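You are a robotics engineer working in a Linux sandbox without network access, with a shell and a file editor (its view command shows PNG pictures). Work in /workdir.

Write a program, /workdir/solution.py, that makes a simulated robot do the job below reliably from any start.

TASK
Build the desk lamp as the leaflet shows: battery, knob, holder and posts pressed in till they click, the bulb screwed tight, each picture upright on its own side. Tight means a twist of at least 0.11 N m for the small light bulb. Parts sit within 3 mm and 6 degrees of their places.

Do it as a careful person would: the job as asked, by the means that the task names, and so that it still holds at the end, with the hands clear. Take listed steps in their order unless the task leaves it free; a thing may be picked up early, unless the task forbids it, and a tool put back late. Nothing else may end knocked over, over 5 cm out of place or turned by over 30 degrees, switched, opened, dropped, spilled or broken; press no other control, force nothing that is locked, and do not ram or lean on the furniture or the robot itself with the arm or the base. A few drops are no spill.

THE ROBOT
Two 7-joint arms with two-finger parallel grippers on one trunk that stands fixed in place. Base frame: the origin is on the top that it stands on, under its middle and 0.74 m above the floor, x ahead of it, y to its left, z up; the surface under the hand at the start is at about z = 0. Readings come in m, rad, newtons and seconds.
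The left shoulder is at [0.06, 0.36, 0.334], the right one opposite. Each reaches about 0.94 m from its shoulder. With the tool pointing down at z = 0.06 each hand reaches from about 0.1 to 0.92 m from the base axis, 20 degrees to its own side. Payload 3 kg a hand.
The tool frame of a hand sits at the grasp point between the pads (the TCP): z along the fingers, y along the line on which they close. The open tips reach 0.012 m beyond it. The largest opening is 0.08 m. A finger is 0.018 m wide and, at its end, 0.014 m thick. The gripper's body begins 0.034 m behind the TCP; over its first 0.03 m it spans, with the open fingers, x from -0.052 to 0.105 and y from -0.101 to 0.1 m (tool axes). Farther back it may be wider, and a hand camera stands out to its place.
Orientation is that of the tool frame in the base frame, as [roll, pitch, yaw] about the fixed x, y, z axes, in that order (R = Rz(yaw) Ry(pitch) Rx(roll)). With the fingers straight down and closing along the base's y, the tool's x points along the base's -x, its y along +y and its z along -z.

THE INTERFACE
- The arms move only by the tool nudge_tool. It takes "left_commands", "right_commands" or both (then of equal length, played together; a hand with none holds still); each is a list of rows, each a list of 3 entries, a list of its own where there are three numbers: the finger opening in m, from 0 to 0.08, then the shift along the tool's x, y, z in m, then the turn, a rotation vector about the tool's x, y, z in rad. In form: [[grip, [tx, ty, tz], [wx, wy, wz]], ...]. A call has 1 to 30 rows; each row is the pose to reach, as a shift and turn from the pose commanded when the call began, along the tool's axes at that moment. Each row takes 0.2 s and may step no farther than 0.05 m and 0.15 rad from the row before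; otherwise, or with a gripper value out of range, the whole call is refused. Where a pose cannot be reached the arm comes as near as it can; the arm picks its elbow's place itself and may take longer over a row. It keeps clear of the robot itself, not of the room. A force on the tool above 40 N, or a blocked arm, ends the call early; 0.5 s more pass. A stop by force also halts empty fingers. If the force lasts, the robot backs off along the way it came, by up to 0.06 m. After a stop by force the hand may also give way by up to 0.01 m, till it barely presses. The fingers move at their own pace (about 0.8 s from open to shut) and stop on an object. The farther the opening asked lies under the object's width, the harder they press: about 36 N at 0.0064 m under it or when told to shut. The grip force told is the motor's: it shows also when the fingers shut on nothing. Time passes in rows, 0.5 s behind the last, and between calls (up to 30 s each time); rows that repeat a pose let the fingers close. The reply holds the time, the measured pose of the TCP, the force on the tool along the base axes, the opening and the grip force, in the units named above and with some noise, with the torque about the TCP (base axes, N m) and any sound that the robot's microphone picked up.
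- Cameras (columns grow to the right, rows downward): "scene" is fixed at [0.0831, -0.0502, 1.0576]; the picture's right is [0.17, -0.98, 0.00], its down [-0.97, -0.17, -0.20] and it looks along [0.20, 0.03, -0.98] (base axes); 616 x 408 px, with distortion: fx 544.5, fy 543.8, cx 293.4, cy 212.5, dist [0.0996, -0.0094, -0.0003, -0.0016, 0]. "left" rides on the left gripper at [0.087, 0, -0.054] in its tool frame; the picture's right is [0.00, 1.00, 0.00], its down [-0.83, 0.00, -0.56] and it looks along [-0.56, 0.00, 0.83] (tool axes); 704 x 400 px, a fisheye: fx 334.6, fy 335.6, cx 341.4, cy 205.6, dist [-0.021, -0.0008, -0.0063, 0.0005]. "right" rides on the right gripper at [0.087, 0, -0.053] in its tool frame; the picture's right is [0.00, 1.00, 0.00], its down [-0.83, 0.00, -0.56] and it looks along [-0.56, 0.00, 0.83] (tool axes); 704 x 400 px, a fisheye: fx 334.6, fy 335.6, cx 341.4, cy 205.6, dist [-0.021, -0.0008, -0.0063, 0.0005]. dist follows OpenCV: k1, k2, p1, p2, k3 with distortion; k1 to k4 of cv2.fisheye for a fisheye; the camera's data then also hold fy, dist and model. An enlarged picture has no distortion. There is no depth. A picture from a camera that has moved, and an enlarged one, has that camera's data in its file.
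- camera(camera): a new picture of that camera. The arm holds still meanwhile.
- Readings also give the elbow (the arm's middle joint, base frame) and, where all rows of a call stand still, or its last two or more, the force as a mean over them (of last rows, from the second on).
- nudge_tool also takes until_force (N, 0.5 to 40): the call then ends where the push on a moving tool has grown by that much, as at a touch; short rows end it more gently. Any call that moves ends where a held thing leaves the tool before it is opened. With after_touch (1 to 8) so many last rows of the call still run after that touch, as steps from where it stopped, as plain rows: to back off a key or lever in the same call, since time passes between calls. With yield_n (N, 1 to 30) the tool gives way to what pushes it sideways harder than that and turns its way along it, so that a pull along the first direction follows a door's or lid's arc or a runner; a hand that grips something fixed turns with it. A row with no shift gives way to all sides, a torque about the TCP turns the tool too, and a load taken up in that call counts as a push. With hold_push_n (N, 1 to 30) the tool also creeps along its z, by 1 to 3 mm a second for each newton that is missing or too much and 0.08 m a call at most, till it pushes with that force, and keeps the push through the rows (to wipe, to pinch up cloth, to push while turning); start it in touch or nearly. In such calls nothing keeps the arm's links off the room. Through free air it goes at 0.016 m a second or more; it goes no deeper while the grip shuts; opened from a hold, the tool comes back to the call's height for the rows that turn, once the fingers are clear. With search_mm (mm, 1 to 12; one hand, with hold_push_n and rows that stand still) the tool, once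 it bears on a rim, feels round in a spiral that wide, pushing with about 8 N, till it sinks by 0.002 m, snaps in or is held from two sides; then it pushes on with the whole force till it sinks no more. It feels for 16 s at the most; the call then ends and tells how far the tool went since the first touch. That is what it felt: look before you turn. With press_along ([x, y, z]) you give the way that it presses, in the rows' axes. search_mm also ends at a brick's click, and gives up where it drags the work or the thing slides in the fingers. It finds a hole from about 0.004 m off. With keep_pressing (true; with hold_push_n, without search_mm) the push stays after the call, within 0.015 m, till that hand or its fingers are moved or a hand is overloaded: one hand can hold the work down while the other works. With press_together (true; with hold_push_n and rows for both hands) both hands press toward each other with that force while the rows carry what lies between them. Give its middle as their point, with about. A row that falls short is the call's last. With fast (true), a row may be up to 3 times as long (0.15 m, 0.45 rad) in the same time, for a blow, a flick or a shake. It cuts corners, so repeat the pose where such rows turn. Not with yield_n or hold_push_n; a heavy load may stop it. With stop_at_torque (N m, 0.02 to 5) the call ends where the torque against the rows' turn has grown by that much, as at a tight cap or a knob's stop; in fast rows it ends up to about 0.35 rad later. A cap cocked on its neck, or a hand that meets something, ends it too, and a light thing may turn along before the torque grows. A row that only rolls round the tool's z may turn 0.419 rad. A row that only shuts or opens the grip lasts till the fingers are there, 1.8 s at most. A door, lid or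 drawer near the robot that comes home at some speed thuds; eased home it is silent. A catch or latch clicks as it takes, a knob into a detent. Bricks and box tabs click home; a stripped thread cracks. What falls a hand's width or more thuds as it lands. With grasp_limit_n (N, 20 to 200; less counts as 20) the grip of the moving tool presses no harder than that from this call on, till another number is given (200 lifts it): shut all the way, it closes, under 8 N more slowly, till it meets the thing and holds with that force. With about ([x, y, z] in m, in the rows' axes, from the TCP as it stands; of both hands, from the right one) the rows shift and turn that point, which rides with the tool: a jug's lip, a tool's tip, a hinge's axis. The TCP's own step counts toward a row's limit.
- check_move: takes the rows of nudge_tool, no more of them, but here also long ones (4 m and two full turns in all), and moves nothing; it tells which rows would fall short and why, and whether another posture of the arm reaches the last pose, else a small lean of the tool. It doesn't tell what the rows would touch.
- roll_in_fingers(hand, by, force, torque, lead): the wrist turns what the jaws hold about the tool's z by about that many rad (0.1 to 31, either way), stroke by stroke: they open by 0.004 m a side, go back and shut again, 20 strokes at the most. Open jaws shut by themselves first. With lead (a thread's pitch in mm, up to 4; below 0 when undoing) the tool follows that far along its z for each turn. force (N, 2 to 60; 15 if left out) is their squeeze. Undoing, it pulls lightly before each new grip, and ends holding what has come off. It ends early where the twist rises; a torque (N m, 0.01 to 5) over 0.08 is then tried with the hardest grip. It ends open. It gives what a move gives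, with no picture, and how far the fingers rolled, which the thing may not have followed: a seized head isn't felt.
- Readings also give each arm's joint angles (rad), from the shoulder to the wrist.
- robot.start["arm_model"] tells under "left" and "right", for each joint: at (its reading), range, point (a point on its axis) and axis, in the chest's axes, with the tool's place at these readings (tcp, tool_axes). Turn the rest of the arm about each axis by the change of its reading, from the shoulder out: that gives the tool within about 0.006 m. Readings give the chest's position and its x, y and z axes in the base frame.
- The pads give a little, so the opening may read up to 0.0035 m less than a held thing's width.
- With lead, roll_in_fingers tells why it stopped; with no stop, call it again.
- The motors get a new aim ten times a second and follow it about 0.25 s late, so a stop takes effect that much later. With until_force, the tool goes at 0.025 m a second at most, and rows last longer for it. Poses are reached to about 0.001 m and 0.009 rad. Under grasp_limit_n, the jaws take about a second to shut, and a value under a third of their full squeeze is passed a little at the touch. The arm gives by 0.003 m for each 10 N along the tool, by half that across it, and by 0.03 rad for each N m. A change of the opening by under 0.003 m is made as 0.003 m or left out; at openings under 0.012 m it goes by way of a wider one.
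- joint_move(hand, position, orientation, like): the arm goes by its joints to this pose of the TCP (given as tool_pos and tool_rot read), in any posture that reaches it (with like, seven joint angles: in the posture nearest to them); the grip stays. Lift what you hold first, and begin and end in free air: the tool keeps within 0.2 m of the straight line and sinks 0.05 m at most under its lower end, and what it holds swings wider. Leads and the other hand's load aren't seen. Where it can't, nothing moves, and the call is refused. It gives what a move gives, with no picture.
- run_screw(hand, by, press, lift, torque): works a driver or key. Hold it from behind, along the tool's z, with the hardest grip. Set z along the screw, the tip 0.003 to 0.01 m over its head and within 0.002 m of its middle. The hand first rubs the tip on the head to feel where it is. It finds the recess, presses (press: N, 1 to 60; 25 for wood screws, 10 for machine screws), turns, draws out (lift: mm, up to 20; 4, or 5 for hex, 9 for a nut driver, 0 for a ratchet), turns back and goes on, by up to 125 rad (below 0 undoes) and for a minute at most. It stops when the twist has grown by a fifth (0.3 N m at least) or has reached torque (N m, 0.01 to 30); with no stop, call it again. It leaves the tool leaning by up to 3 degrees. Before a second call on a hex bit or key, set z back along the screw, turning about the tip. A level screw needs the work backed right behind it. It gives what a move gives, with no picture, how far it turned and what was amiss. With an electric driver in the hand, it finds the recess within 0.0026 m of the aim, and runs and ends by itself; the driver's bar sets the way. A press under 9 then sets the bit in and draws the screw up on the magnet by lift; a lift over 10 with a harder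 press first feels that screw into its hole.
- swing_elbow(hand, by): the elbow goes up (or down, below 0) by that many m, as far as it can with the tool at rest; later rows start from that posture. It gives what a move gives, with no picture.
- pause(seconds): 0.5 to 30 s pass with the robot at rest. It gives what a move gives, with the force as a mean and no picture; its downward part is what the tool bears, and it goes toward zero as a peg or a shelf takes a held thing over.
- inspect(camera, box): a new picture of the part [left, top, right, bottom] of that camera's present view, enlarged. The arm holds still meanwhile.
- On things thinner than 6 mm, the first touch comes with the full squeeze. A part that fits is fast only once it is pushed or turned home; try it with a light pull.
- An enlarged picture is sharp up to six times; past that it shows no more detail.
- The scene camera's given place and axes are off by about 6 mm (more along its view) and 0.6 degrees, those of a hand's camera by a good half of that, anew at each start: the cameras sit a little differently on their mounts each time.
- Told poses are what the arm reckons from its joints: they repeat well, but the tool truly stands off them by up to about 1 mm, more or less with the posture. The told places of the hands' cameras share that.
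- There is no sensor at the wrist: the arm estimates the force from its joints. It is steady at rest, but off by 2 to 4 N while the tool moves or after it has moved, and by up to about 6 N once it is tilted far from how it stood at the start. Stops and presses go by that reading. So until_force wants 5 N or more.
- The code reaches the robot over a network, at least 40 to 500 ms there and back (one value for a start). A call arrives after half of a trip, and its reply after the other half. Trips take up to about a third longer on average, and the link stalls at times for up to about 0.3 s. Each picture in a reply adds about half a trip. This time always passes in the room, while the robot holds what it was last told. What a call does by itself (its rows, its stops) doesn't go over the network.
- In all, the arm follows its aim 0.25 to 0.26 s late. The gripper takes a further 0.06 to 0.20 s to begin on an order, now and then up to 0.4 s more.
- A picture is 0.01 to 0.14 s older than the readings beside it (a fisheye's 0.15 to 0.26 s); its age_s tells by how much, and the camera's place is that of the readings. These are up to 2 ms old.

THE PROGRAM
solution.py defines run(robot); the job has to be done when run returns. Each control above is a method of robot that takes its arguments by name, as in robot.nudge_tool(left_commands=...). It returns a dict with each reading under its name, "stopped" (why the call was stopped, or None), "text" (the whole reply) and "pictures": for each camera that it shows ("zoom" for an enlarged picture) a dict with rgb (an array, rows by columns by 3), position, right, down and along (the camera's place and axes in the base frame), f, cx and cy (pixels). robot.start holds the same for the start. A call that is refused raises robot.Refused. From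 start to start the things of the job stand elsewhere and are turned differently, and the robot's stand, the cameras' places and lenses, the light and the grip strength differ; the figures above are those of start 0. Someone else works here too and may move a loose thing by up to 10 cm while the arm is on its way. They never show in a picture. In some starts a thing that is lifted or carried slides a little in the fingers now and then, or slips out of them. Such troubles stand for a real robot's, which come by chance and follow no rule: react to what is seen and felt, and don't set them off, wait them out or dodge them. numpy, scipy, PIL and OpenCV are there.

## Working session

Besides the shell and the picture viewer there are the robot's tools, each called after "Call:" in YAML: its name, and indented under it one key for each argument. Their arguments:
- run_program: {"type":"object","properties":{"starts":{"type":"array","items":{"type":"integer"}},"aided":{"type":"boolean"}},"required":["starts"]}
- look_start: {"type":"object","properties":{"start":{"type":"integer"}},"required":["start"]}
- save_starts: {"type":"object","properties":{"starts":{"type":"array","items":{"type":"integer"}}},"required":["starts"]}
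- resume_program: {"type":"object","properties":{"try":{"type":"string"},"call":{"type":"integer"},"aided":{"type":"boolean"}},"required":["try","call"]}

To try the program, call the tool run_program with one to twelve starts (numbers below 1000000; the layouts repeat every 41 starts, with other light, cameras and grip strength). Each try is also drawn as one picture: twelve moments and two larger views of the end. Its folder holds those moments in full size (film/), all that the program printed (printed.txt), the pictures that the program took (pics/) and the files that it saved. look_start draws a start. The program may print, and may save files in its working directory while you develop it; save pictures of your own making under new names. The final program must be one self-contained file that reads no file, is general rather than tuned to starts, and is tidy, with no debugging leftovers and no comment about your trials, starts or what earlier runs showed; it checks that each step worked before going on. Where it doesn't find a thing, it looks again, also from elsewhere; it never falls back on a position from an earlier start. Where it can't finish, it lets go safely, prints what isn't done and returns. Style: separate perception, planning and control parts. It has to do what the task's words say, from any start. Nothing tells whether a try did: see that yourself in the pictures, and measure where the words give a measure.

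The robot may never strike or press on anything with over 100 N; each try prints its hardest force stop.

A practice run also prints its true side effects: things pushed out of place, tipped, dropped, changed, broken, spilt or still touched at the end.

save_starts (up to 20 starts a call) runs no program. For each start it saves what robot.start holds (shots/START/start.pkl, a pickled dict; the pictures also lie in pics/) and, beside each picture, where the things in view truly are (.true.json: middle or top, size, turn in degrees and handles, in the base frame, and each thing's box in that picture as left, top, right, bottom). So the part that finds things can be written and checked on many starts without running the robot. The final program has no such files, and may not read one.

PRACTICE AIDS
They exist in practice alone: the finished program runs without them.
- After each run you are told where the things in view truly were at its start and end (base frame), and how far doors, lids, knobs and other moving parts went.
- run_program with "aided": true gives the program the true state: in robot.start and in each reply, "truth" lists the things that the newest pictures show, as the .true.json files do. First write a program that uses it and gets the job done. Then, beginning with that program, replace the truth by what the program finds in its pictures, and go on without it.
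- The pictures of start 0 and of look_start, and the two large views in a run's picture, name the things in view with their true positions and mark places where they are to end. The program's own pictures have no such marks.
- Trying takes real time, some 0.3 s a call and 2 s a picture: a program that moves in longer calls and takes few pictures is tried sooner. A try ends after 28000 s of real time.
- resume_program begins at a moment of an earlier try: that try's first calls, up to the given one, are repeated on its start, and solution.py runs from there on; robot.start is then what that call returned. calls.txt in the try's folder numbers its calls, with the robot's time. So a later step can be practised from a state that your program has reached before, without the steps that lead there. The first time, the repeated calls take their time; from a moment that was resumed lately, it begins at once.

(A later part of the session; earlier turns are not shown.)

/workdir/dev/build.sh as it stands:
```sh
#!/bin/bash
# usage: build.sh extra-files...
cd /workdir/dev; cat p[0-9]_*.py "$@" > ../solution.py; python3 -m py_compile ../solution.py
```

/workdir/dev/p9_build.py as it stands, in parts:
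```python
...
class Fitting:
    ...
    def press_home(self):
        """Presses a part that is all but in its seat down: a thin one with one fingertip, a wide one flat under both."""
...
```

```bash
cd /workdir/dev; cat log.sh; ls ../runs/040_start29; cut -c1-220 ../runs/040_start29/log.txt
```

```text
#!/bin/bash
# usage: log.sh run first-call last-call     (or: log.sh run  -> setbacks only)
f=/workdir/runs/$1/log.txt; [ -f $f ] || f=/workdir/runs/$1/printed.txt
if [ -z "$2" ]; then awk '/^ *[0-9]+ +[0-9.]+ /{c=$1} /^Setback|^=====|Error/{ if ($0!=p) printf "[%s] %s; ", c, ($1=="=====" ? $2 $3 : $0); p=$0}' $f | sed 's/Setback: //g; s/after//g' | cut -c1-${W:-900}; echo; exit; fi
awk -v a=$2 -v b=$3 '/^ *[0-9]+ +[0-9.]+ /{c=$1} c>=a && c<=b' $f | grep -v "${X:-joint_move.*g [0-9]* *$\|pause}" | sed -E 's/nudge_tool //; s/stopped in row ([0-9]+) \((left|right) hand\): /STOP\1 /g; s/the force on the tool changed by as much as was asked[^{]*/force /; s/\{.STOP[^,}]*//; s/ +/ /g; s/\[ /[/g; s/until_force/uf/; s/([0-9]\.[0-9])[0-9]+([] ])/\1\2/3g' | cut -c1-${W:-190}
calls.txt
film
film.png
fits.pkl
log.txt
pics
printed.txt
solution.py
texts.txt
 171  650.7 restore   left  pause      [ 192.8 -115.6  112.1] F [-1.   1.4  1.6] Mz -0.23 w 40.0 g 0    
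     fit 1 (call 172) locate BASE match 0.72 moved [ 0.28  2.13 -0.05 -0.35  3.07 17.62]
 173  652.8 return_to left  nudge_tool [ 199.3 -107.7  103.4] F [ 0.4  0.3 -0.4] Mz -0.16 w 40.0 g 0 rows 1 [  9.37   4.08   8.84   0.68  24.89 -48.34]   
 174  654.1 snap      left  pause      [ 199.3 -107.7  103.3] F [ 0.4  0.2 -0.5] Mz -0.15 w 40.0 g 0    
     fit 2 (call 175) locate BASE match 0.78 moved [ 0.09  0.25 -0.18  1.28  3.92 -0.24]
 176  655.8 press_home left  nudge_tool [ 199.5 -107.9   98. ] F [0.4 0.6 0.2] Mz 0.01 w 40.0 g 0 rows 1 [ 0.08 -0.16  5.36 -5.6   2.99 -2.29]   
 177  657.2 press_home left  nudge_tool [ 199.6 -107.9   98.1] F [0.4 0.6 0.2] Mz 0.01 w 0.0 g 22 rows 1 [-0.  0.  0. -0.  0. -0.]   
 178  658.5 press_home left  pause      [ 199.6 -107.9   98.1] F [0.4 0.6 0.3] Mz 0.01 w 0.0 g 22    
 179  661.1 press_home left  nudge_tool [ 198.2 -107.2   62.9] F [ 0.6 -1.2 -0.1] Mz 0.07 w 0.0 g 22 rows 2 [ 0.29 -0.68 42.16  3.59  2.   -2.28] {'until_force': 8.0}  stopped in row 2 (left hand): force
 180  664.5 press     left  nudge_tool [ 198.6 -105.7   58. ] F [-1.1  1.1  0.8] Mz 0.14 w 0.0 g 22 rows 11 [ 2.84 -1.59 15.99  0.    0.   -0.  ] {'until_force': 32.0} {'heard': 'snap'} stopped in row 11 (left hand): for
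 181  666.0 press_home left  nudge_tool [ 198.6 -105.2  107.8] F [ 1.  -0.3 -0.6] Mz -0.09 w 0.0 g 22 rows 3 [  0.15   0.03 -50.    -0.     0.     0.  ]   
 182  667.4 press_home left  nudge_tool [ 198.5 -105.5  107.8] F [ 0.9 -0.3 -0.4] Mz -0.12 w 40.0 g 0 rows 1 [-0.  0. -0. -0.  0.  0.]   
 183  668.7 snap      left  pause      [ 198.5 -105.5  107.8] F [ 0.9 -0.3 -0.4] Mz -0.09 w 40.0 g 0    
     fit 3 (call 184) locate BASE match 0.79 moved [ 0.38 -0.28  0.02  0.15  2.5  -0.1 ]
     fit 4 (call 185) confirm HOLDER match 0.73 moved [-0.11  0.11  0.33 -1.28 -0.02 -3.07]
home? True
 186  671.8 travel    left  nudge_tool [ 198.6 -105.6  207.7] F [-0.9 -0.4 -0.3] Mz -0.21 w 40.0 g 0 rows 4 [   0.3     0.06 -100.     -0.      0.      0.  ]   
 187  673.6 travel    left  joint_move [383.6 113.  357.8] F [ 0.3  0.5 -0.9] Mz -0.11 w 40.0 g 0    
 188  675.4 travel    left  joint_move [329.9 341.8 470. ] F [-0.4  0.5  0. ] Mz -0.19 w 40.0 g 0    
```

```bash
cd /workdir; ls runs | tr '\n' ' '; ls shots | tr '\n' ' '; cat dev/t_sim.py
```

```text
002_start0 003_start0 004_start0 005_start5 005_start6 005_start9 006_start0 007_start12 008_start1 008_start10 008_start2 008_start3 008_start4 008_start5 008_start6 008_start7 008_start8 008_start9 009_start1 010_start1 011_start1 012_start1 013_start1 014_start1 015_start0 015_start1 015_start2 015_start3 015_start4 015_start5 016_start3 017_start3 018_start9 019_start9 020_start0 020_start1 020_start2 020_start3 021_start0 021_start1 021_start3 021_start9 022_start0 023_start1 023_start2 023_start3 023_start4 024_start2 025_start2 026_start5 027_start10 027_start11 027_start2 027_start6 027_start7 027_start8 028_start0 028_start12 028_start13 028_start14 028_start15 028_start16 028_start17 028_start18 028_start19 028_start9 029_start18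 030_start18 031_start19 032_start0 032_start1 032_start14 032_start17 032_start19 032_start3 032_start4 032_start5 033_start0 033_start14 033_start15 033_start16 033_start18 033_start19 033_start2 033_start8 034_start17 034_start4 034_start6 035_start43 035_start46 035_start48 035_start49 035_start50 035_start51 035_start52 035_start53 035_start54 035_start56 035_start57 035_start59 036_start41 036_start42 036_start44 036_start45 036_start47 036_start52 037_start42 037_start44 037_start45 037_start47 037_start52 037_start55 038_start20 038_start21 038_start22 038_start23 038_start24 038_start25 038_start26 038_start27 038_start28 038_start29 038_start30 038_start31 039_start24 039_start28 039_start29 039_start9 040_start29 0 1 10 11 12 13 14 15 16 17 18 19 2 3 4 5 6 7 8 9 # Plays the Builder's decisions on a believed world, teleporting things.
import sys
ARGS=sys.argv[1:]
sys.argv=['x']; exec(open('dw.py').read().split("if __name__")[0])
for _f in ['p7_control','p8_scout','p9_build']: exec(open(f'/workdir/dev/{_f}.py').read())
from types import SimpleNamespace as NS
LAY={int(k):v for k,v in json.load(open('layouts.json')).items()}
def real(s):
    W,K=state(LAY[s]+'/state_battery.pkl')
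    if s==29: W.right_wall=-.67
    if s==26: W.put('leaflet',Thing(LEAFLET,flat_pose(.631,.199,math.radians(-100))@shift(0,-.093,.006)@turn(x=math.pi/3)))
    return W,K
def random_world(seed):
    rng=np.random.default_rng(seed); W,K=state(LAY[20]+'/state_battery.pkl'); N=rng.normal; U=rng.uniform
    dx=rng.choice([0,-.05,-.1],p=[.6,.2,.2]); dy=rng.choice([0,-.05,-.1,-.2],p=[.4,.2,.3,.1]); W.right_wall=-.53+dy; W.back_wall=.75
    def fits(t,margin=.015):
        if t.corners[:,1].min()<W.right_wall+.06: return False
        balls=thing_spheres(t); balls[:,3]/=1.2
        return room_to_boxes(balls[None],W.boxes()).min()>margin
    while True:
        W.things.clear(); W.carriers.clear()
        W.put('leaflet',Thing(LEAFLET,flat_pose(U(.525,.575)+dx,N(.11,.05)+dy,N(-1.59,.05),.006)@turn(x=math.pi/3)))
        def place(name,shape,f,rest=np.eye(4),margin=.015):
            for _ in range(200):
                x,y,a=f(); P=turn(z=a)@rest; t=Thing(shape,shift(*(np.array([x+dx,y+dy])-apply(P,shape.middle)[:2]))@P)
                if fits(t,margin): W.put(name,t); return True
        if not place('rack',RACK,lambda:(N(.425,.035),N(.375,.03),math.radians(U(80,118))),margin=.008): continue
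        if not place('stand',STAND,lambda:(N(.365,.05),N(-.15,.04),math.radians(N(-90,11)))): continue
        if not place('base',BASE,lambda:(U(.17,.45),N(.09,.04),U(-3.14,3.14)),margin=.008): continue
        if not place('roof',ROOF,lambda:(U(.1,.31),U(.13,.38),U(-3,3))): continue
        if all(place(n,S,lambda:(U(.08,.6),U(-.36,.2),U(-3.14,3.14)),STANCES[S][0],.02) for n,S in (('battery',BATTERY),('knob',KNOB),('holder',HOLDER),('bulb',BULB))): break
    for n,p in zip(POST_NAMES,STAND_PLACES): W.put(n,Thing(POST,W.things['stand'].pose@shift(*np.array(p)*MM)),'stand')
    for n,p in zip(('star','rocket','heart','tree'),RACK_PLACES): W.put(n,Thing(PANELS[n],W.things['rack'].pose@shift(*np.array(p)*MM)),'rack')
    return W,K
class Sim(Builder):
    def __init__(s,W,K):
        s.world,s.tactics=W,K; s.arms={h:NS(hand=h,part=None,grasp=None,joints=K.planner.homes[h]) for h in HANDS}
        s.source=None; s.fumbles=s.snatches=0; s.txt=[]
    def go(s,r,load=None):
        P=s.tactics.planner; balls=hand_spheres(r.grasp.opening)
        if load: balls=np.vstack([balls,thing_spheres(Thing(load.shape,inv(r.grasp.pose)))])
        if P.route(r.hand,P.homes[r.hand],r.posture,balls,s.tactics.parked[OTHER[r.hand]]) is None: s.txt.append('NOROUTE')
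    def grab(s,part,r): a=s.arms[r.hand]; a.part,a.grasp=part,r.grasp
    def pick(s,part,r): s.go(r); s.source=(r.pose,s.world.carriers[part.name]); s.world.take(part.name); s.grab(part,r); s.txt.append(r.hand[0]+'%.0f'%r.cost)
    def snatch(s,part,r): s.go(r); s.snatches+=1; s.source,s.fumbles=None,s.FUMBLES; s.world.take(part.name); s.grab(part,r); s.txt.append('SNATCH')
    def drag(s,part,r,pull): s.go(r); s.snatches=0; s.world.move(part.name,shift(*pull)@r.pose); s.txt.append('DRAG')
    def put_down(s,part,r):
        s.go(r,part); back=s.source and r.pose is s.source[0]; s.world.put(part.name,Thing(part.shape,r.pose),s.source[1] if back else None); s.arms[r.hand].part=None; s.fumbles=0; s.txt.append('_')
    def hand_over(s,part,g,t): s.arms[g.hand].part=None; s.grab(part,t); s.txt.append('~')
    def seat(s,part,r): s.go(r,part); s.arms[r.hand].part=None; s.world.put(part.name,Thing(part.shape,r.pose),'base'); s.txt.append('>%.0f'%r.cost)
    def slide(s,m):
        s.go(m.reach); t=s.world.things[m.name]
        if m.name!='base': s.tactics.origins.setdefault(m.name,t.middle)
        s.world.move(m.name,shift(*m.by)@t.pose); s.txt.append('[%s %s %s %d,%d]'%('TOW' if m.towed else 'PUSH',m.name,m.reach.hand[0],*m.by[:2]*1e3))
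    def play(s):
        s.arrange(s.tactics.better_site); s.tactics.tried=[]
        for part in STEPS:
            s.txt.append(' '+part.name[:3]+':'); s.snatches=0
            for _ in range(14):
                if s.is_seated(part): break
                try: s.advance(part)
                except DeadEnd: s.txt.append('DEAD'); return False
            else: s.txt.append('LOOP'); return False
        s.arrange(s.tactics.way_back)
        if s.tactics.out_of_place(): s.txt.append('STRAYED'); return False
        return True
if ARGS:
    for k in eval(ARGS[0]):
        W,K=real(k) if k<100 else random_world(k); t0=time.time(); S=Sim(W,K); ok=S.play()
        print(k,'ok  ' if ok else 'FAIL',''.join(S.txt),'%.0fs'%(time.time()-t0),flush=True)
        if not ok: plot(W,f='/workdir/tmp/fail%d.png'%k)
```

```bash
cd /workdir/dev; mkdir -p bak8; cp p[0-9]_*.py bak8/; ./build.sh x_debug.py
```

```text
(no output)
```

Call:
run_program:
  starts: [32,33,34,35,36,37,38,39,40,65,70]

```text
start 32: the program ran to its end; ended at 1362 s after 783 calls; force stops 1, the hardest at 40 N; side effects: none; picture: runs/041_start32/film.png
truly, at the start (base frame, m): lamp base middle [0.462, 0.062, 0.018], turned -173.0 degrees; green tree panel middle [0.326, 0.486, 0.059], turned -70.0 degrees; blue rocket panel middle [0.381, 0.332, 0.059], turned -70.0 degrees; yellow star panel middle [0.409, 0.254, 0.059], turned -70.0 degrees; red heart panel middle [0.351, 0.408, 0.059], turned -70.0 degrees; lamp roof middle [0.192, 0.238, 0.012], turned 69.0 degrees; corner post middle [0.379, -0.112, 0.072], turned -93.0 degrees; corner post middle [0.377, -0.164, 0.072], turned -93.0 degrees; corner post middle [0.374, -0.216, 0.072], turned -93.0 degrees; corner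 post middle [0.372, -0.268, 0.072], turned -93.0 degrees; bulb holder middle [0.246, 0.046, 0.014], turned 26.0 degrees; small light bulb middle [0.16, -0.177, 0.014], turned -29.0 degrees; lamp battery middle [0.451, -0.122, 0.009], turned 96.0 degrees; dimmer knob middle [0.452, -0.186, 0.009], turned -85.0 degrees; lamp leaflet middle [0.655, 0.071, 0.133], turned -88.0 degrees; lamp parts stand middle [0.341, -0.188, 0.009], turned -93.0 degrees
truly, at the end (base frame, m): lamp base middle [0.46, 0.062, 0.018], turned -174.0 degrees; green tree panel middle [0.467, -0.008, 0.075], turned -174.0 degrees; blue rocket panel middle [0.502, 0.036, 0.075], turned -85.0 degrees; yellow star panel middle [0.422, 0.028, 0.075], turned -84.0 degrees; red heart panel middle [0.458, 0.072, 0.075], turned -174.0 degrees; lamp roof middle [0.463, 0.033, 0.142], turned 6.0 degrees; corner post middle [0.506, -0.003, 0.074], turned -84.0 degrees; corner post middle [0.427, -0.011, 0.074], turned 6.0 degrees; corner post middle [0.498, 0.076, 0.074], turned -85.0 degrees; corner post middle [0.419, 0.068, 0.074], turned -174.0 degrees; bulb holder middle [0.463, 0.033, 0.028], turned -178.0 degrees; small light bulb middle [0.463, 0.033, 0.061], turned 146.0 degrees; lamp battery middle [0.479, 0.122, 0.029], turned -174.0 degrees; dimmer knob middle [0.418, 0.117, 0.033], turned -109.0 degrees
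The lamp is built.

start 33: the program ran to its end; ended at 1192 s after 758 calls; force stops 0; side effects: none; picture: runs/041_start33/film.png
truly, at the start (base frame, m): lamp base middle [0.343, 0.024, 0.018], turned -116.0 degrees; green tree panel middle [0.44, 0.431, 0.059], turned -92.0 degrees; blue rocket panel middle [0.434, 0.267, 0.059], turned -92.0 degrees; yellow star panel middle [0.431, 0.185, 0.059], turned -92.0 degrees; red heart panel middle [0.435, 0.349, 0.059], turned -92.0 degrees; corner post middle [0.481, -0.132, 0.072], turned -101.0 degrees; corner post middle [0.471, -0.183, 0.072], turned -101.0 degrees; corner post middle [0.461, -0.234, 0.072], turned -101.0 degrees; corner post middle [0.451, -0.285, 0.072], turned -101.0 degrees; bulb holder middle [0.258, -0.181, 0.014], turned 82.0 degrees; small light bulb middle [0.479, -0.413, 0.014], turned -58.0 degrees; lamp leaflet middle [0.653, -0.066, 0.133], turned -88.0 degrees; lamp parts stand middle [0.432, -0.202, 0.009], turned -101.0 degrees; panel stand middle [0.435, 0.308, 0.01], turned -92.0 degrees
truly, at the end (base frame, m): lamp base middle [0.342, 0.026, 0.018], turned -117.0 degrees; green tree panel middle [0.404, -0.005, 0.075], turned -117.0 degrees; blue rocket panel middle [0.387, 0.048, 0.075], turned -27.0 degrees; yellow star panel middle [0.35, -0.023, 0.075], turned -27.0 degrees; red heart panel middle [0.333, 0.03, 0.075], turned 63.0 degrees; lamp roof middle [0.368, 0.012, 0.142], turned 153.0 degrees; corner post middle [0.422, 0.03, 0.074], turned -27.0 degrees; corner post middle [0.386, -0.041, 0.074], turned -117.0 degrees; corner post middle [0.351, 0.067, 0.074], turned 153.0 degrees; corner post middle [0.315, -0.005, 0.074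], turned 153.0 degrees; small light bulb middle [0.368, 0.012, 0.062], turned 165.0 degrees; lamp battery middle [0.302, 0.075, 0.029], turned -117.0 degrees; dimmer knob middle [0.274, 0.021, 0.033], turned 139.0 degrees
The lamp is built.

start 34: the program ran to its end; ended at 1679 s after 941 calls; force stops 0; side effects: none; picture: runs/041_start34/film.png
truly, at the start (base frame, m): lamp base middle [0.395, -0.055, 0.018], turned 86.0 degrees; green tree panel middle [0.449, 0.387, 0.059], turned -96.0 degrees; blue rocket panel middle [0.431, 0.224, 0.059], turned -96.0 degrees; yellow star panel middle [0.422, 0.143, 0.059], turned -96.0 degrees; red heart panel middle [0.437, 0.306, 0.059], turned -96.0 degrees; lamp roof middle [0.121, 0.178, 0.012], turned 25.0 degrees; corner post middle [0.433, -0.18, 0.072], turned -100.0 degrees; corner post middle [0.424, -0.231, 0.072], turned -100.0 degrees; corner post middle [0.415, -0.282, 0.072], turned -100.0 degrees; corner post middle [0.406, -0.334, 0.072], turned -100.0 degrees; bulb holder middle [0.209, -0.103, 0.014], turned -60.0 degrees; small light bulb middle [0.5, -0.322, 0.014], turned -115.0 degrees; lamp battery middle [0.317, 0.067, 0.009], turned 116.0 degrees; dimmer knob middle [0.255, 0.016, 0.009], turned 10.0 degrees; lamp parts stand middle [0.385, -0.251, 0.009], turned -100.0 degrees; lamp leaflet middle [0.65, -0.013, 0.133], turned -91.0 degrees
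truly, at the end (base frame, m): lamp base middle [0.393, -0.055, 0.018], turned 83.0 degrees; green tree panel middle [0.323, -0.047, 0.075], turned -97.0 degrees; blue rocket panel middle [0.359, -0.091, 0.075], turned 173.0 degrees; yellow star panel middle [0.368, -0.011, 0.075], turned 173.0 degrees; red heart panel middle [0.403, -0.056, 0.075], turned 83.0 degrees; lamp roof middle [0.363, -0.052, 0.142], turned 84.0 degrees; corner post middle [0.319, -0.087, 0.074], turned -96.0 degrees; corner post middle [0.328, -0.007, 0.074], turned -97.0 degrees; corner post middle [0.398, -0.096, 0.074], turned -7.0 degrees; corner post middle [0.407, -0.016, 0.074], turned -7.0 degrees; small light bulb middle [0.363, -0.052, 0.062], turned 90.0 degrees; lamp battery middle [0.448, -0.086, 0.029], turned 84.0 degrees; dimmer knob middle [0.454, -0.026, 0.033], turned 33.0 degrees
The lamp is built.

start 35: the program ran to its end; ended at 1597 s after 934 calls; force stops 0; side effects: none; picture: runs/041_start35/film.png
truly, at the start (base frame, m): lamp base middle [0.394, 0.075, 0.018], turned -100.0 degrees; green tree panel middle [0.402, 0.462, 0.059], turned -74.0 degrees; blue rocket panel middle [0.448, 0.304, 0.059], turned -74.0 degrees; yellow star panel middle [0.471, 0.225, 0.059], turned -74.0 degrees; red heart panel middle [0.423, 0.382, 0.059], turned -74.0 degrees; lamp roof middle [0.263, 0.337, 0.012], turned -42.0 degrees; corner post middle [0.424, -0.098, 0.072], turned -90.0 degrees; corner post middle [0.424, -0.15, 0.072], turned -90.0 degrees; corner post middle [0.424, -0.202, 0.072], turned -90.0 degrees; corner post middle [0.424, -0.254, 0.072], turned -90.0 degrees; bulb holder middle [0.323, -0.33, 0.014], turned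 21.0 degrees; small light bulb middle [0.295, -0.177, 0.014], turned -13.0 degrees; lamp battery middle [0.154, -0.172, 0.009], turned 57.0 degrees; dimmer knob middle [0.577, -0.147, 0.009], turned 115.0 degrees; lamp leaflet middle [0.652, 0.178, 0.133], turned -95.0 degrees; lamp parts stand middle [0.389, -0.175, 0.009], turned -90.0 degrees
truly, at the end (base frame, m): lamp base middle [0.39, 0.079, 0.018], turned -102.0 degrees; green tree panel middle [0.459, 0.065, 0.075], turned -102.0 degrees; blue rocket panel middle [0.428, 0.112, 0.075], turned -12.0 degrees; yellow star panel middle [0.411, 0.034, 0.075], turned -12.0 degrees; red heart panel middle [0.38, 0.081, 0.075], turned -102.0 degrees; lamp roof middle [0.42, 0.073, 0.142], turned -12.0 degrees; corner post middle [0.467, 0.103, 0.074], turned -102.0 degrees; corner post middle [0.45, 0.025, 0.074], turned -102.0 degrees; corner post middle [0.389, 0.12, 0.074], turned 168.0 degrees; corner post middle [0.372, 0.042, 0.074], turned -102.0 degrees; lamp battery middle [0.338, 0.116, 0.029], turned -102.0 degrees; dimmer knob middle [0.326, 0.056, 0.033], turned -163.0 degrees
The lamp is built.

start 36: the program ran to its end; ended at 1602 s after 814 calls; force stops 0; side effects: none; picture: runs/041_start36/film.png
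truly, at the start (base frame, m): lamp base middle [0.221, 0.041, 0.018], turned -94.0 degrees; green tree panel middle [0.409, 0.438, 0.059], turned -88.0 degrees; blue rocket panel middle [0.414, 0.274, 0.059], turned -88.0 degrees; yellow star panel middle [0.417, 0.192, 0.059], turned -88.0 degrees; red heart panel middle [0.409, 0.356, 0.059], turned -88.0 degrees; lamp roof middle [0.175, 0.239, 0.012], turned -147.0 degrees; corner post middle [0.416, -0.196, 0.072], turned -88.0 degrees; corner post middle [0.418, -0.248, 0.072], turned -88.0 degrees; corner post middle [0.42, -0.3, 0.072], turned -88.0 degrees; corner post middle [0.422, -0.352, 0.072], turned -88.0 degrees; bulb holder middle [0.409, -0.074, 0.014], turned -62.0 degrees; small light bulb middle [0.28, -0.201, 0.014], turned 55.0 degrees; lamp battery middle [0.498, -0.246, 0.009], turned 51.0 degrees; dimmer knob middle [0.269, -0.279, 0.009], turned -147.0 degrees; lamp parts stand middle [0.384, -0.276, 0.009], turned -88.0 degrees; lamp leaflet middle [0.665, -0.068, 0.133], turned -90.0 degrees
truly, at the end (base frame, m): lamp base middle [0.222, 0.041, 0.018], turned -95.0 degrees; green tree panel middle [0.292, 0.035, 0.075], turned -95.0 degrees; blue rocket panel middle [0.256, 0.079, 0.075], turned 175.0 degrees; yellow star panel middle [0.249, -0.002, 0.075], turned -5.0 degrees; red heart panel middle [0.212, 0.041, 0.075], turned 85.0 degrees; lamp roof middle [0.252, 0.039, 0.142], turned -95.0 degrees; corner post middle [0.295, 0.075, 0.074], turned -95.0 degrees; corner post middle [0.289, -0.005, 0.074], turned 85.0 degrees; corner post middle [0.216, 0.082, 0.074], turned 175.0 degrees; corner post middle [0.209, 0.002, 0.074], turned -95.0 degrees; bulb holder middle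 [0.252, 0.039, 0.028], turned -8.0 degrees; lamp battery middle [0.166, 0.071, 0.029], turned -94.0 degrees; dimmer knob middle [0.161, 0.01, 0.033], turned -90.0 degrees
The lamp is built.

start 37: the program ran to its end; ended at 1710 s after 835 calls; force stops 0; side effects: none; picture: runs/041_start37/film.png
truly, at the start (base frame, m): lamp base middle [0.246, 0.065, 0.018], turned -64.0 degrees; green tree panel middle [0.421, 0.531, 0.059], turned -85.0 degrees; blue rocket panel middle [0.435, 0.368, 0.059], turned -85.0 degrees; yellow star panel middle [0.442, 0.286, 0.059], turned -85.0 degrees; red heart panel middle [0.425, 0.449, 0.059], turned -85.0 degrees; lamp roof middle [0.241, 0.45, 0.012], turned 144.0 degrees; corner post middle [0.428, -0.08, 0.072], turned -94.0 degrees; corner post middle [0.425, -0.132, 0.072], turned -94.0 degrees; corner post middle [0.421, -0.184, 0.072], turned -94.0 degrees; corner post middle [0.417, -0.236, 0.072], turned -94.0 degrees; bulb holder middle [0.556, -0.127, 0.014], turned 30.0 degrees; small light bulb middle [0.456, 0.128, 0.014], turned 59.0 degrees; lamp battery middle [0.321, 0.221, 0.009], turned -41.0 degrees; dimmer knob middle [0.565, -0.29, 0.009], turned -96.0 degrees; lamp leaflet middle [0.656, 0.127, 0.133], turned -90.0 degrees; panel stand middle [0.43, 0.408, 0.01], turned -85.0 degrees
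truly, at the end (base frame, m): lamp base middle [0.246, 0.065, 0.018], turned -66.0 degrees; green tree panel middle [0.31, 0.094, 0.075], turned -66.0 degrees; blue rocket panel middle [0.257, 0.114, 0.075], turned 24.0 degrees; yellow star panel middle [0.29, 0.041, 0.075], turned -156.0 degrees; red heart panel middle [0.237, 0.061, 0.075], turned 114.0 degrees; lamp roof middle [0.274, 0.077, 0.142], turned 24.0 degrees; corner post middle [0.293, 0.13, 0.074], turned -155.0 degrees; corner post middle [0.326, 0.057, 0.074], turned -66.0 degrees; corner post middle [0.221, 0.097, 0.074], turned -155.0 degrees; corner post middle [0.254, 0.024, 0.074], turned 24.0 degrees; bulb holder middle [0.273, 0.077, 0.028], turned 21.0 degrees; small light bulb middle [0.273, 0.077, 0.061], turned -3.0 degrees; lamp battery middle [0.183, 0.064, 0.029], turned -65.0 degrees; dimmer knob middle [0.208, 0.008, 0.033], turned -101.0 degrees
The lamp is built.

start 38: the program ran to its end; ended at 1477 s after 906 calls; force stops 0; side effects: none; picture: runs/041_start38/film.png
truly, at the start (base frame, m): lamp base middle [0.379, -0.01, 0.018], turned 106.0 degrees; green tree panel middle [0.344, 0.406, 0.059], turned -81.0 degrees; blue rocket panel middle [0.37, 0.244, 0.059], turned -81.0 degrees; yellow star panel middle [0.383, 0.163, 0.059], turned -81.0 degrees; red heart panel middle [0.354, 0.325, 0.059], turned -81.0 degrees; lamp roof middle [0.156, 0.141, 0.012], turned 147.0 degrees; corner post middle [0.416, -0.172, 0.072], turned -90.0 degrees; corner post middle [0.416, -0.224, 0.072], turned -90.0 degrees; corner post middle [0.416, -0.276, 0.072], turned -90.0 degrees; corner post middle [0.416, -0.328, 0.072], turned -90.0 degrees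; bulb holder middle [0.551, -0.281, 0.014], turned 123.0 degrees; small light bulb middle [0.249, -0.325, 0.014], turned -52.0 degrees; lamp battery middle [0.226, -0.041, 0.009], turned -79.0 degrees; lamp leaflet middle [0.645, 0.014, 0.133], turned -93.0 degrees; lamp parts stand middle [0.381, -0.25, 0.009], turned -90.0 degrees; panel stand middle [0.362, 0.285, 0.01], turned -81.0 degrees
truly, at the end (base frame, m): lamp base middle [0.376, -0.012, 0.018], turned 104.0 degrees; green tree panel middle [0.307, -0.028, 0.075], turned 103.0 degrees; blue rocket panel middle [0.356, -0.058, 0.075], turned -167.0 degrees; yellow star panel middle [0.337, 0.02, 0.075], turned -166.0 degrees; red heart panel middle [0.386, -0.01, 0.075], turned -77.0 degrees; lamp roof middle [0.346, -0.018, 0.142], turned 103.0 degrees; corner post middle [0.317, -0.067, 0.074], turned -76.0 degrees; corner post middle [0.298, 0.011, 0.074], turned -76.0 degrees; corner post middle [0.395, -0.049, 0.074], turned 13.0 degrees; corner post middle [0.376, 0.029, 0.074], turned 13.0 degrees; bulb holder middle [0.347, -0.019, 0.028], turned 10.0 degrees; small light bulb middle [0.347, -0.019, 0.061], turned 94.0 degrees; lamp battery middle [0.438, -0.023, 0.029], turned 104.0 degrees; dimmer knob middle [0.424, 0.037, 0.033], turned -29.0 degrees
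The lamp is built.

start 39: the program ran to its end; ended at 1263 s after 771 calls; force stops 0; side effects: none; picture: runs/041_start39/film.png
truly, at the start (base frame, m): lamp base middle [0.374, 0.028, 0.018], turned -108.0 degrees; green tree panel middle [0.417, 0.44, 0.059], turned -84.0 degrees; blue rocket panel middle [0.433, 0.276, 0.059], turned -84.0 degrees; yellow star panel middle [0.441, 0.195, 0.059], turned -84.0 degrees; red heart panel middle [0.422, 0.358, 0.059], turned -84.0 degrees; lamp roof middle [0.288, 0.444, 0.012], turned -67.0 degrees; corner post middle [0.416, -0.122, 0.072], turned -90.0 degrees; corner post middle [0.416, -0.174, 0.072], turned -90.0 degrees; corner post middle [0.416, -0.226, 0.072], turned -90.0 degrees; corner post middle [0.416, -0.278, 0.072], turned -90.0 degrees; bulb holder middle [0.197, -0.111, 0.014], turned -4.0 degrees; small light bulb middle [0.481, -0.403, 0.014], turned -18.0 degrees; lamp battery middle [0.482, -0.188, 0.009], turned 24.0 degrees; dimmer knob middle [0.155, 0.036, 0.009], turned -28.0 degrees; lamp leaflet middle [0.628, -0.024, 0.133], turned -90.0 degrees; panel stand middle [0.428, 0.317, 0.01], turned -84.0 degrees
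truly, at the end (base frame, m): lamp base middle [0.374, 0.027, 0.018], turned -109.0 degrees; green tree panel middle [0.441, 0.004, 0.075], turned -109.0 degrees; blue rocket panel middle [0.416, 0.055, 0.075], turned 161.0 degrees; yellow star panel middle [0.39, -0.02, 0.075], turned 161.0 degrees; red heart panel middle [0.365, 0.03, 0.075], turned -109.0 degrees; lamp roof middle [0.403, 0.017, 0.142], turned -109.0 degrees; corner post middle [0.454, 0.042, 0.074], turned -109.0 degrees; corner post middle [0.427, -0.034, 0.074], turned -109.0 degrees; corner post middle [0.378, 0.068, 0.074], turned 160.0 degrees; corner post middle [0.352, -0.007, 0.074], turned -109.0 degrees; small light bulb middle [0.403, 0.017, 0.062], turned 165.0 degrees; lamp battery middle [0.328, 0.07, 0.029], turned -109.0 degrees; dimmer knob middle [0.308, 0.012, 0.033], turned -107.0 degrees
The lamp is built.

start 40: the program ran to its end; ended at 2033 s after 1197 calls; force stops 0; side effects: none; picture: runs/041_start40/film.png
truly, at the start (base frame, m): lamp base middle [0.198, -0.097, 0.018], turned 26.0 degrees; green tree panel middle [0.355, 0.42, 0.059], turned -58.0 degrees; blue rocket panel middle [0.441, 0.28, 0.059], turned -58.0 degrees; yellow star panel middle [0.484, 0.211, 0.059], turned -58.0 degrees; red heart panel middle [0.396, 0.349, 0.059], turned -58.0 degrees; lamp roof middle [0.09, 0.129, 0.012], turned -179.0 degrees; corner post middle [0.437, -0.127, 0.072], turned -91.0 degrees; corner post middle [0.436, -0.179, 0.072], turned -91.0 degrees; corner post middle [0.436, -0.231, 0.072], turned -91.0 degrees; corner post middle [0.435, -0.283, 0.072], turned -91.0 degrees; bulb holder middle [0.454, -0.023, 0.014], turned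 46.0 degrees; small light bulb middle [0.495, -0.378, 0.014], turned 180.0 degrees; lamp battery middle [0.277, -0.324, 0.009], turned 39.0 degrees; dimmer knob middle [0.493, -0.167, 0.009], turned -155.0 degrees; lamp leaflet middle [0.654, 0.022, 0.133], turned -90.0 degrees; lamp parts stand middle [0.401, -0.205, 0.009], turned -91.0 degrees
truly, at the end (base frame, m): lamp base middle [0.194, -0.097, 0.018], turned 23.0 degrees; green tree panel middle [0.166, -0.032, 0.075], turned 23.0 degrees; blue rocket panel middle [0.146, -0.085, 0.075], turned -67.0 degrees; yellow star panel middle [0.219, -0.053, 0.075], turned -67.0 degrees; red heart panel middle [0.198, -0.106, 0.075], turned 23.0 degrees; lamp roof middle [0.182, -0.069, 0.142], turned -156.0 degrees; corner post middle [0.129, -0.048, 0.074], turned -156.0 degrees; corner post middle [0.203, -0.016, 0.074], turned -156.0 degrees; corner post middle [0.161, -0.122, 0.074], turned 114.0 degrees; corner post middle [0.235, -0.09, 0.074], turned -67.0 degrees; bulb holder middle [0.182, -0.069, 0.028], turned 20.0 degrees; small light bulb middle [0.182, -0.069, 0.061], turned 123.0 degrees; lamp battery middle [0.194, -0.16, 0.029], turned 24.0 degrees; dimmer knob middle [0.25, -0.136, 0.033], turned -101.0 degrees
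The lamp is built.

start 65: the program ran to its end; ended at 1560 s after 885 calls; force stops 0; side effects: none; picture: runs/041_start65/film.png
truly, at the start (base frame, m): lamp base middle [0.385, -0.024, 0.018], turned 176.0 degrees; green tree panel middle [0.214, 0.402, 0.059], turned -64.0 degrees; blue rocket panel middle [0.286, 0.255, 0.059], turned -64.0 degrees; yellow star panel middle [0.323, 0.181, 0.059], turned -64.0 degrees; red heart panel middle [0.248, 0.327, 0.059], turned -64.0 degrees; lamp roof middle [0.202, -0.029, 0.012], turned 11.0 degrees; corner post middle [0.408, -0.181, 0.072], turned -86.0 degrees; corner post middle [0.412, -0.233, 0.072], turned -86.0 degrees; corner post middle [0.416, -0.285, 0.072], turned -86.0 degrees; corner post middle [0.42, -0.337, 0.072], turned -86.0 degrees; bulb holder middle [0.208, -0.306, 0.014], turned 146.0 degrees; small light bulb middle [0.211, -0.19, 0.014], turned -55.0 degrees; lamp battery middle [0.268, -0.442, 0.009], turned -58.0 degrees; dimmer knob middle [0.036, -0.238, 0.009], turned 48.0 degrees; lamp leaflet middle [0.568, -0.029, 0.133], turned -90.0 degrees; lamp parts stand middle [0.379, -0.262, 0.009], turned -86.0 degrees
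truly, at the end (base frame, m): lamp base middle [0.38, -0.026, 0.018], turned 175.0 degrees; green tree panel middle [0.374, -0.096, 0.075], turned -5.0 degrees; blue rocket panel middle [0.418, -0.06, 0.075], turned -95.0 degrees; yellow star panel middle [0.338, -0.052, 0.075], turned -95.0 degrees; red heart panel middle [0.381, -0.016, 0.075], turned -5.0 degrees; lamp roof middle [0.378, -0.056, 0.142], turned 85.0 degrees; corner post middle [0.414, -0.099, 0.074], turned -95.0 degrees; corner post middle [0.334, -0.092, 0.074], turned -5.0 degrees; corner post middle [0.421, -0.019, 0.074], turned -95.0 degrees; corner post middle [0.341, -0.012, 0.074], turned 85.0 degrees; small light bulb middle [0.378, -0.056, 0.061], turned -147.0 degrees; lamp battery middle [0.41, 0.03, 0.029], turned 175.0 degrees; dimmer knob middle [0.35, 0.035, 0.033], turned -163.0 degrees
The lamp is built.

start 70: the program ran to its end; ended at 1423 s after 866 calls; force stops 1, the hardest at 40 N; side effects: none; picture: runs/041_start70/film.png
truly, at the start (base frame, m): lamp base middle [0.222, -0.128, 0.018], turned 47.0 degrees; green tree panel middle [0.385, 0.298, 0.059], turned -75.0 degrees; blue rocket panel middle [0.427, 0.139, 0.059], turned -75.0 degrees; yellow star panel middle [0.448, 0.06, 0.059], turned -75.0 degrees; red heart panel middle [0.403, 0.218, 0.059], turned -75.0 degrees; lamp roof middle [0.17, 0.154, 0.012], turned 23.0 degrees; corner post middle [0.416, -0.272, 0.072], turned -90.0 degrees; corner post middle [0.416, -0.324, 0.072], turned -90.0 degrees; corner post middle [0.416, -0.376, 0.072], turned -90.0 degrees; corner post middle [0.416, -0.428, 0.072], turned -90.0 degrees; bulb holder middle [0.601, -0.266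, 0.014], turned 106.0 degrees; small light bulb middle [0.255, -0.445, 0.014], turned -46.0 degrees; lamp battery middle [0.517, -0.419, 0.009], turned 7.0 degrees; dimmer knob middle [0.235, -0.333, 0.009], turned -35.0 degrees; lamp leaflet middle [0.633, -0.009, 0.133], turned -90.0 degrees; lamp parts stand middle [0.381, -0.35, 0.009], turned -90.0 degrees
truly, at the end (base frame, m): lamp base middle [0.219, -0.126, 0.018], turned 44.0 degrees; green tree panel middle [0.17, -0.076, 0.075], turned -135.0 degrees; blue rocket panel middle [0.169, -0.133, 0.075], turned -45.0 degrees; yellow star panel middle [0.226, -0.077, 0.075], turned -45.0 degrees; red heart panel middle [0.226, -0.133, 0.075], turned -136.0 degrees; lamp roof middle [0.198, -0.104, 0.142], turned 134.0 degrees; corner post middle [0.141, -0.104, 0.074], turned 135.0 degrees; corner post middle [0.198, -0.048, 0.074], turned -136.0 degrees; corner post middle [0.197, -0.161, 0.074], turned 134.0 degrees; corner post middle [0.254, -0.105, 0.074], turned -46.0 degrees; bulb holder middle [0.198, -0.105, 0.028], turned -139.0 degrees; small light bulb middle [0.197, -0.105, 0.061], turned 60.0 degrees; lamp battery middle [0.241, -0.185, 0.029], turned 45.0 degrees; dimmer knob middle [0.285, -0.142, 0.033], turned 59.0 degrees
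The lamp is built.
```

```bash
cd /workdir/dev; for s in 32 33 34 35 36 37 38 39 40 65 70; do echo "== $s"; awk '/^ *[0-9]+ +[0-9.]+ /{c=$1} /^=====/{p=$2} /^Setback|study|^Error|^Stopped/{ if ($0 !~ /fit [0-9]+ /) print c, p, $0}' ../runs/041_start$s/log.txt | cut -c1-170; grep -c "'heard'" ../runs/041_start$s/log.txt; grep -o "'heard': '[^']*'" ../runs/041_start$s/log.txt | sort | uniq -c | tr '\n' ' '; echo; echo press_home: $(grep -c "press_home.*until_force" ../runs/041_start$s/log.txt); done
```

```text
== 32
7
      7 'heard': 'snap' 
press_home: 0
== 33
7
      7 'heard': 'snap' 
press_home: 0
== 34
190 holder Setback: joint_move was refused: it found no way there; nothing moved
192 holder Setback: joint_move was refused: it found no way there; nothing moved
194 holder Setback: joint_move was refused: it found no way there; nothing moved
196 holder Setback: joint_move was refused: it found no way there; nothing moved
198 holder Setback: joint_move was refused: it found no way there; nothing moved
200 holder Setback: the right arm fell short
203 holder Setback: joint_move was refused: it found no way there; nothing moved
205 holder Setback: joint_move was refused: it found no way there; nothing moved
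207 holder Setback: joint_move was refused: it found no way there; nothing moved
209 holder Setback: joint_move was refused: it found no way there; nothing moved
211 holder Setback: the right arm fell short
284 holder      study score 0.75 at [298.78  95.88  14.  ] z axis [ 0.94  0.33 -0.  ] 6s
793 star Setback: the star slipped out of the fingers
7
      7 'heard': 'snap' 
press_home: 0
== 35
773 roof Setback: the roof slipped out of the fingers
815 roof      study score 0.36 at [409.95 254.    27.56] z axis [-0.23 -0.06  0.97] 7s
839 roof      study score 0.39 at [410.16 254.29  27.46] z axis [-0.23 -0.06  0.97] 7s
870 roof      study score 0.40 at [410.51 254.27  27.48] z axis [-0.23 -0.06  0.97] 7s
890 roof      study score 0.05 at [470.59 101.17 125.01] z axis [ 0.86 -0.44 -0.27] 5s
7
      7 'heard': 'snap' 
press_home: 0
== 36
71 battery Setback: the battery isn't where it was
115 battery      study score 1.08 at [ 530.84 -314.34    8.5 ] z axis [ 0. -0.  1.] 7s
7
      7 'heard': 'snap' 
press_home: 0
== 37
790 roof      study score 0.64 at [ 190.44 -150.33   12.  ] z axis [-0. -0.  1.] 5s
7
      7 'heard': 'snap' 
press_home: 0
== 38
165 knob      study score 0.92 at [221.57 -59.     8.25] z axis [ 0. -0.  1.] 4s
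172 knob Setback: the knob isn't where it was
213 knob      study score 0.92 at [240.16  24.36   8.25] z axis [ 0. -0.  1.] 4s
7
      7 'heard': 'snap' 
press_home: 3
== 39
7
      7 'heard': 'snap' 
press_home: 0
== 40
362 bulb Setback: the bulb didn't go in
438 bulb Setback: the bulb didn't go in
520 bulb Setback: the bulb didn't go in
599 bulb Setback: the bulb didn't go in
662 bulb      study score 0.71 at [361.97  13.29  14.11] z axis [ 0.46 -0.85  0.26] 5s
7
      7 'heard': 'snap' 
press_home: 0
== 65
166 knob      study score 0.89 at [222.29 116.41   8.25] z axis [ 0. -0.  1.] 4s
7
      7 'heard': 'snap' 
press_home: 0
== 70
462 post Setback: joint_move was refused: it found no way there; nothing moved
7
      7 'heard': 'snap' 
press_home: 0
```

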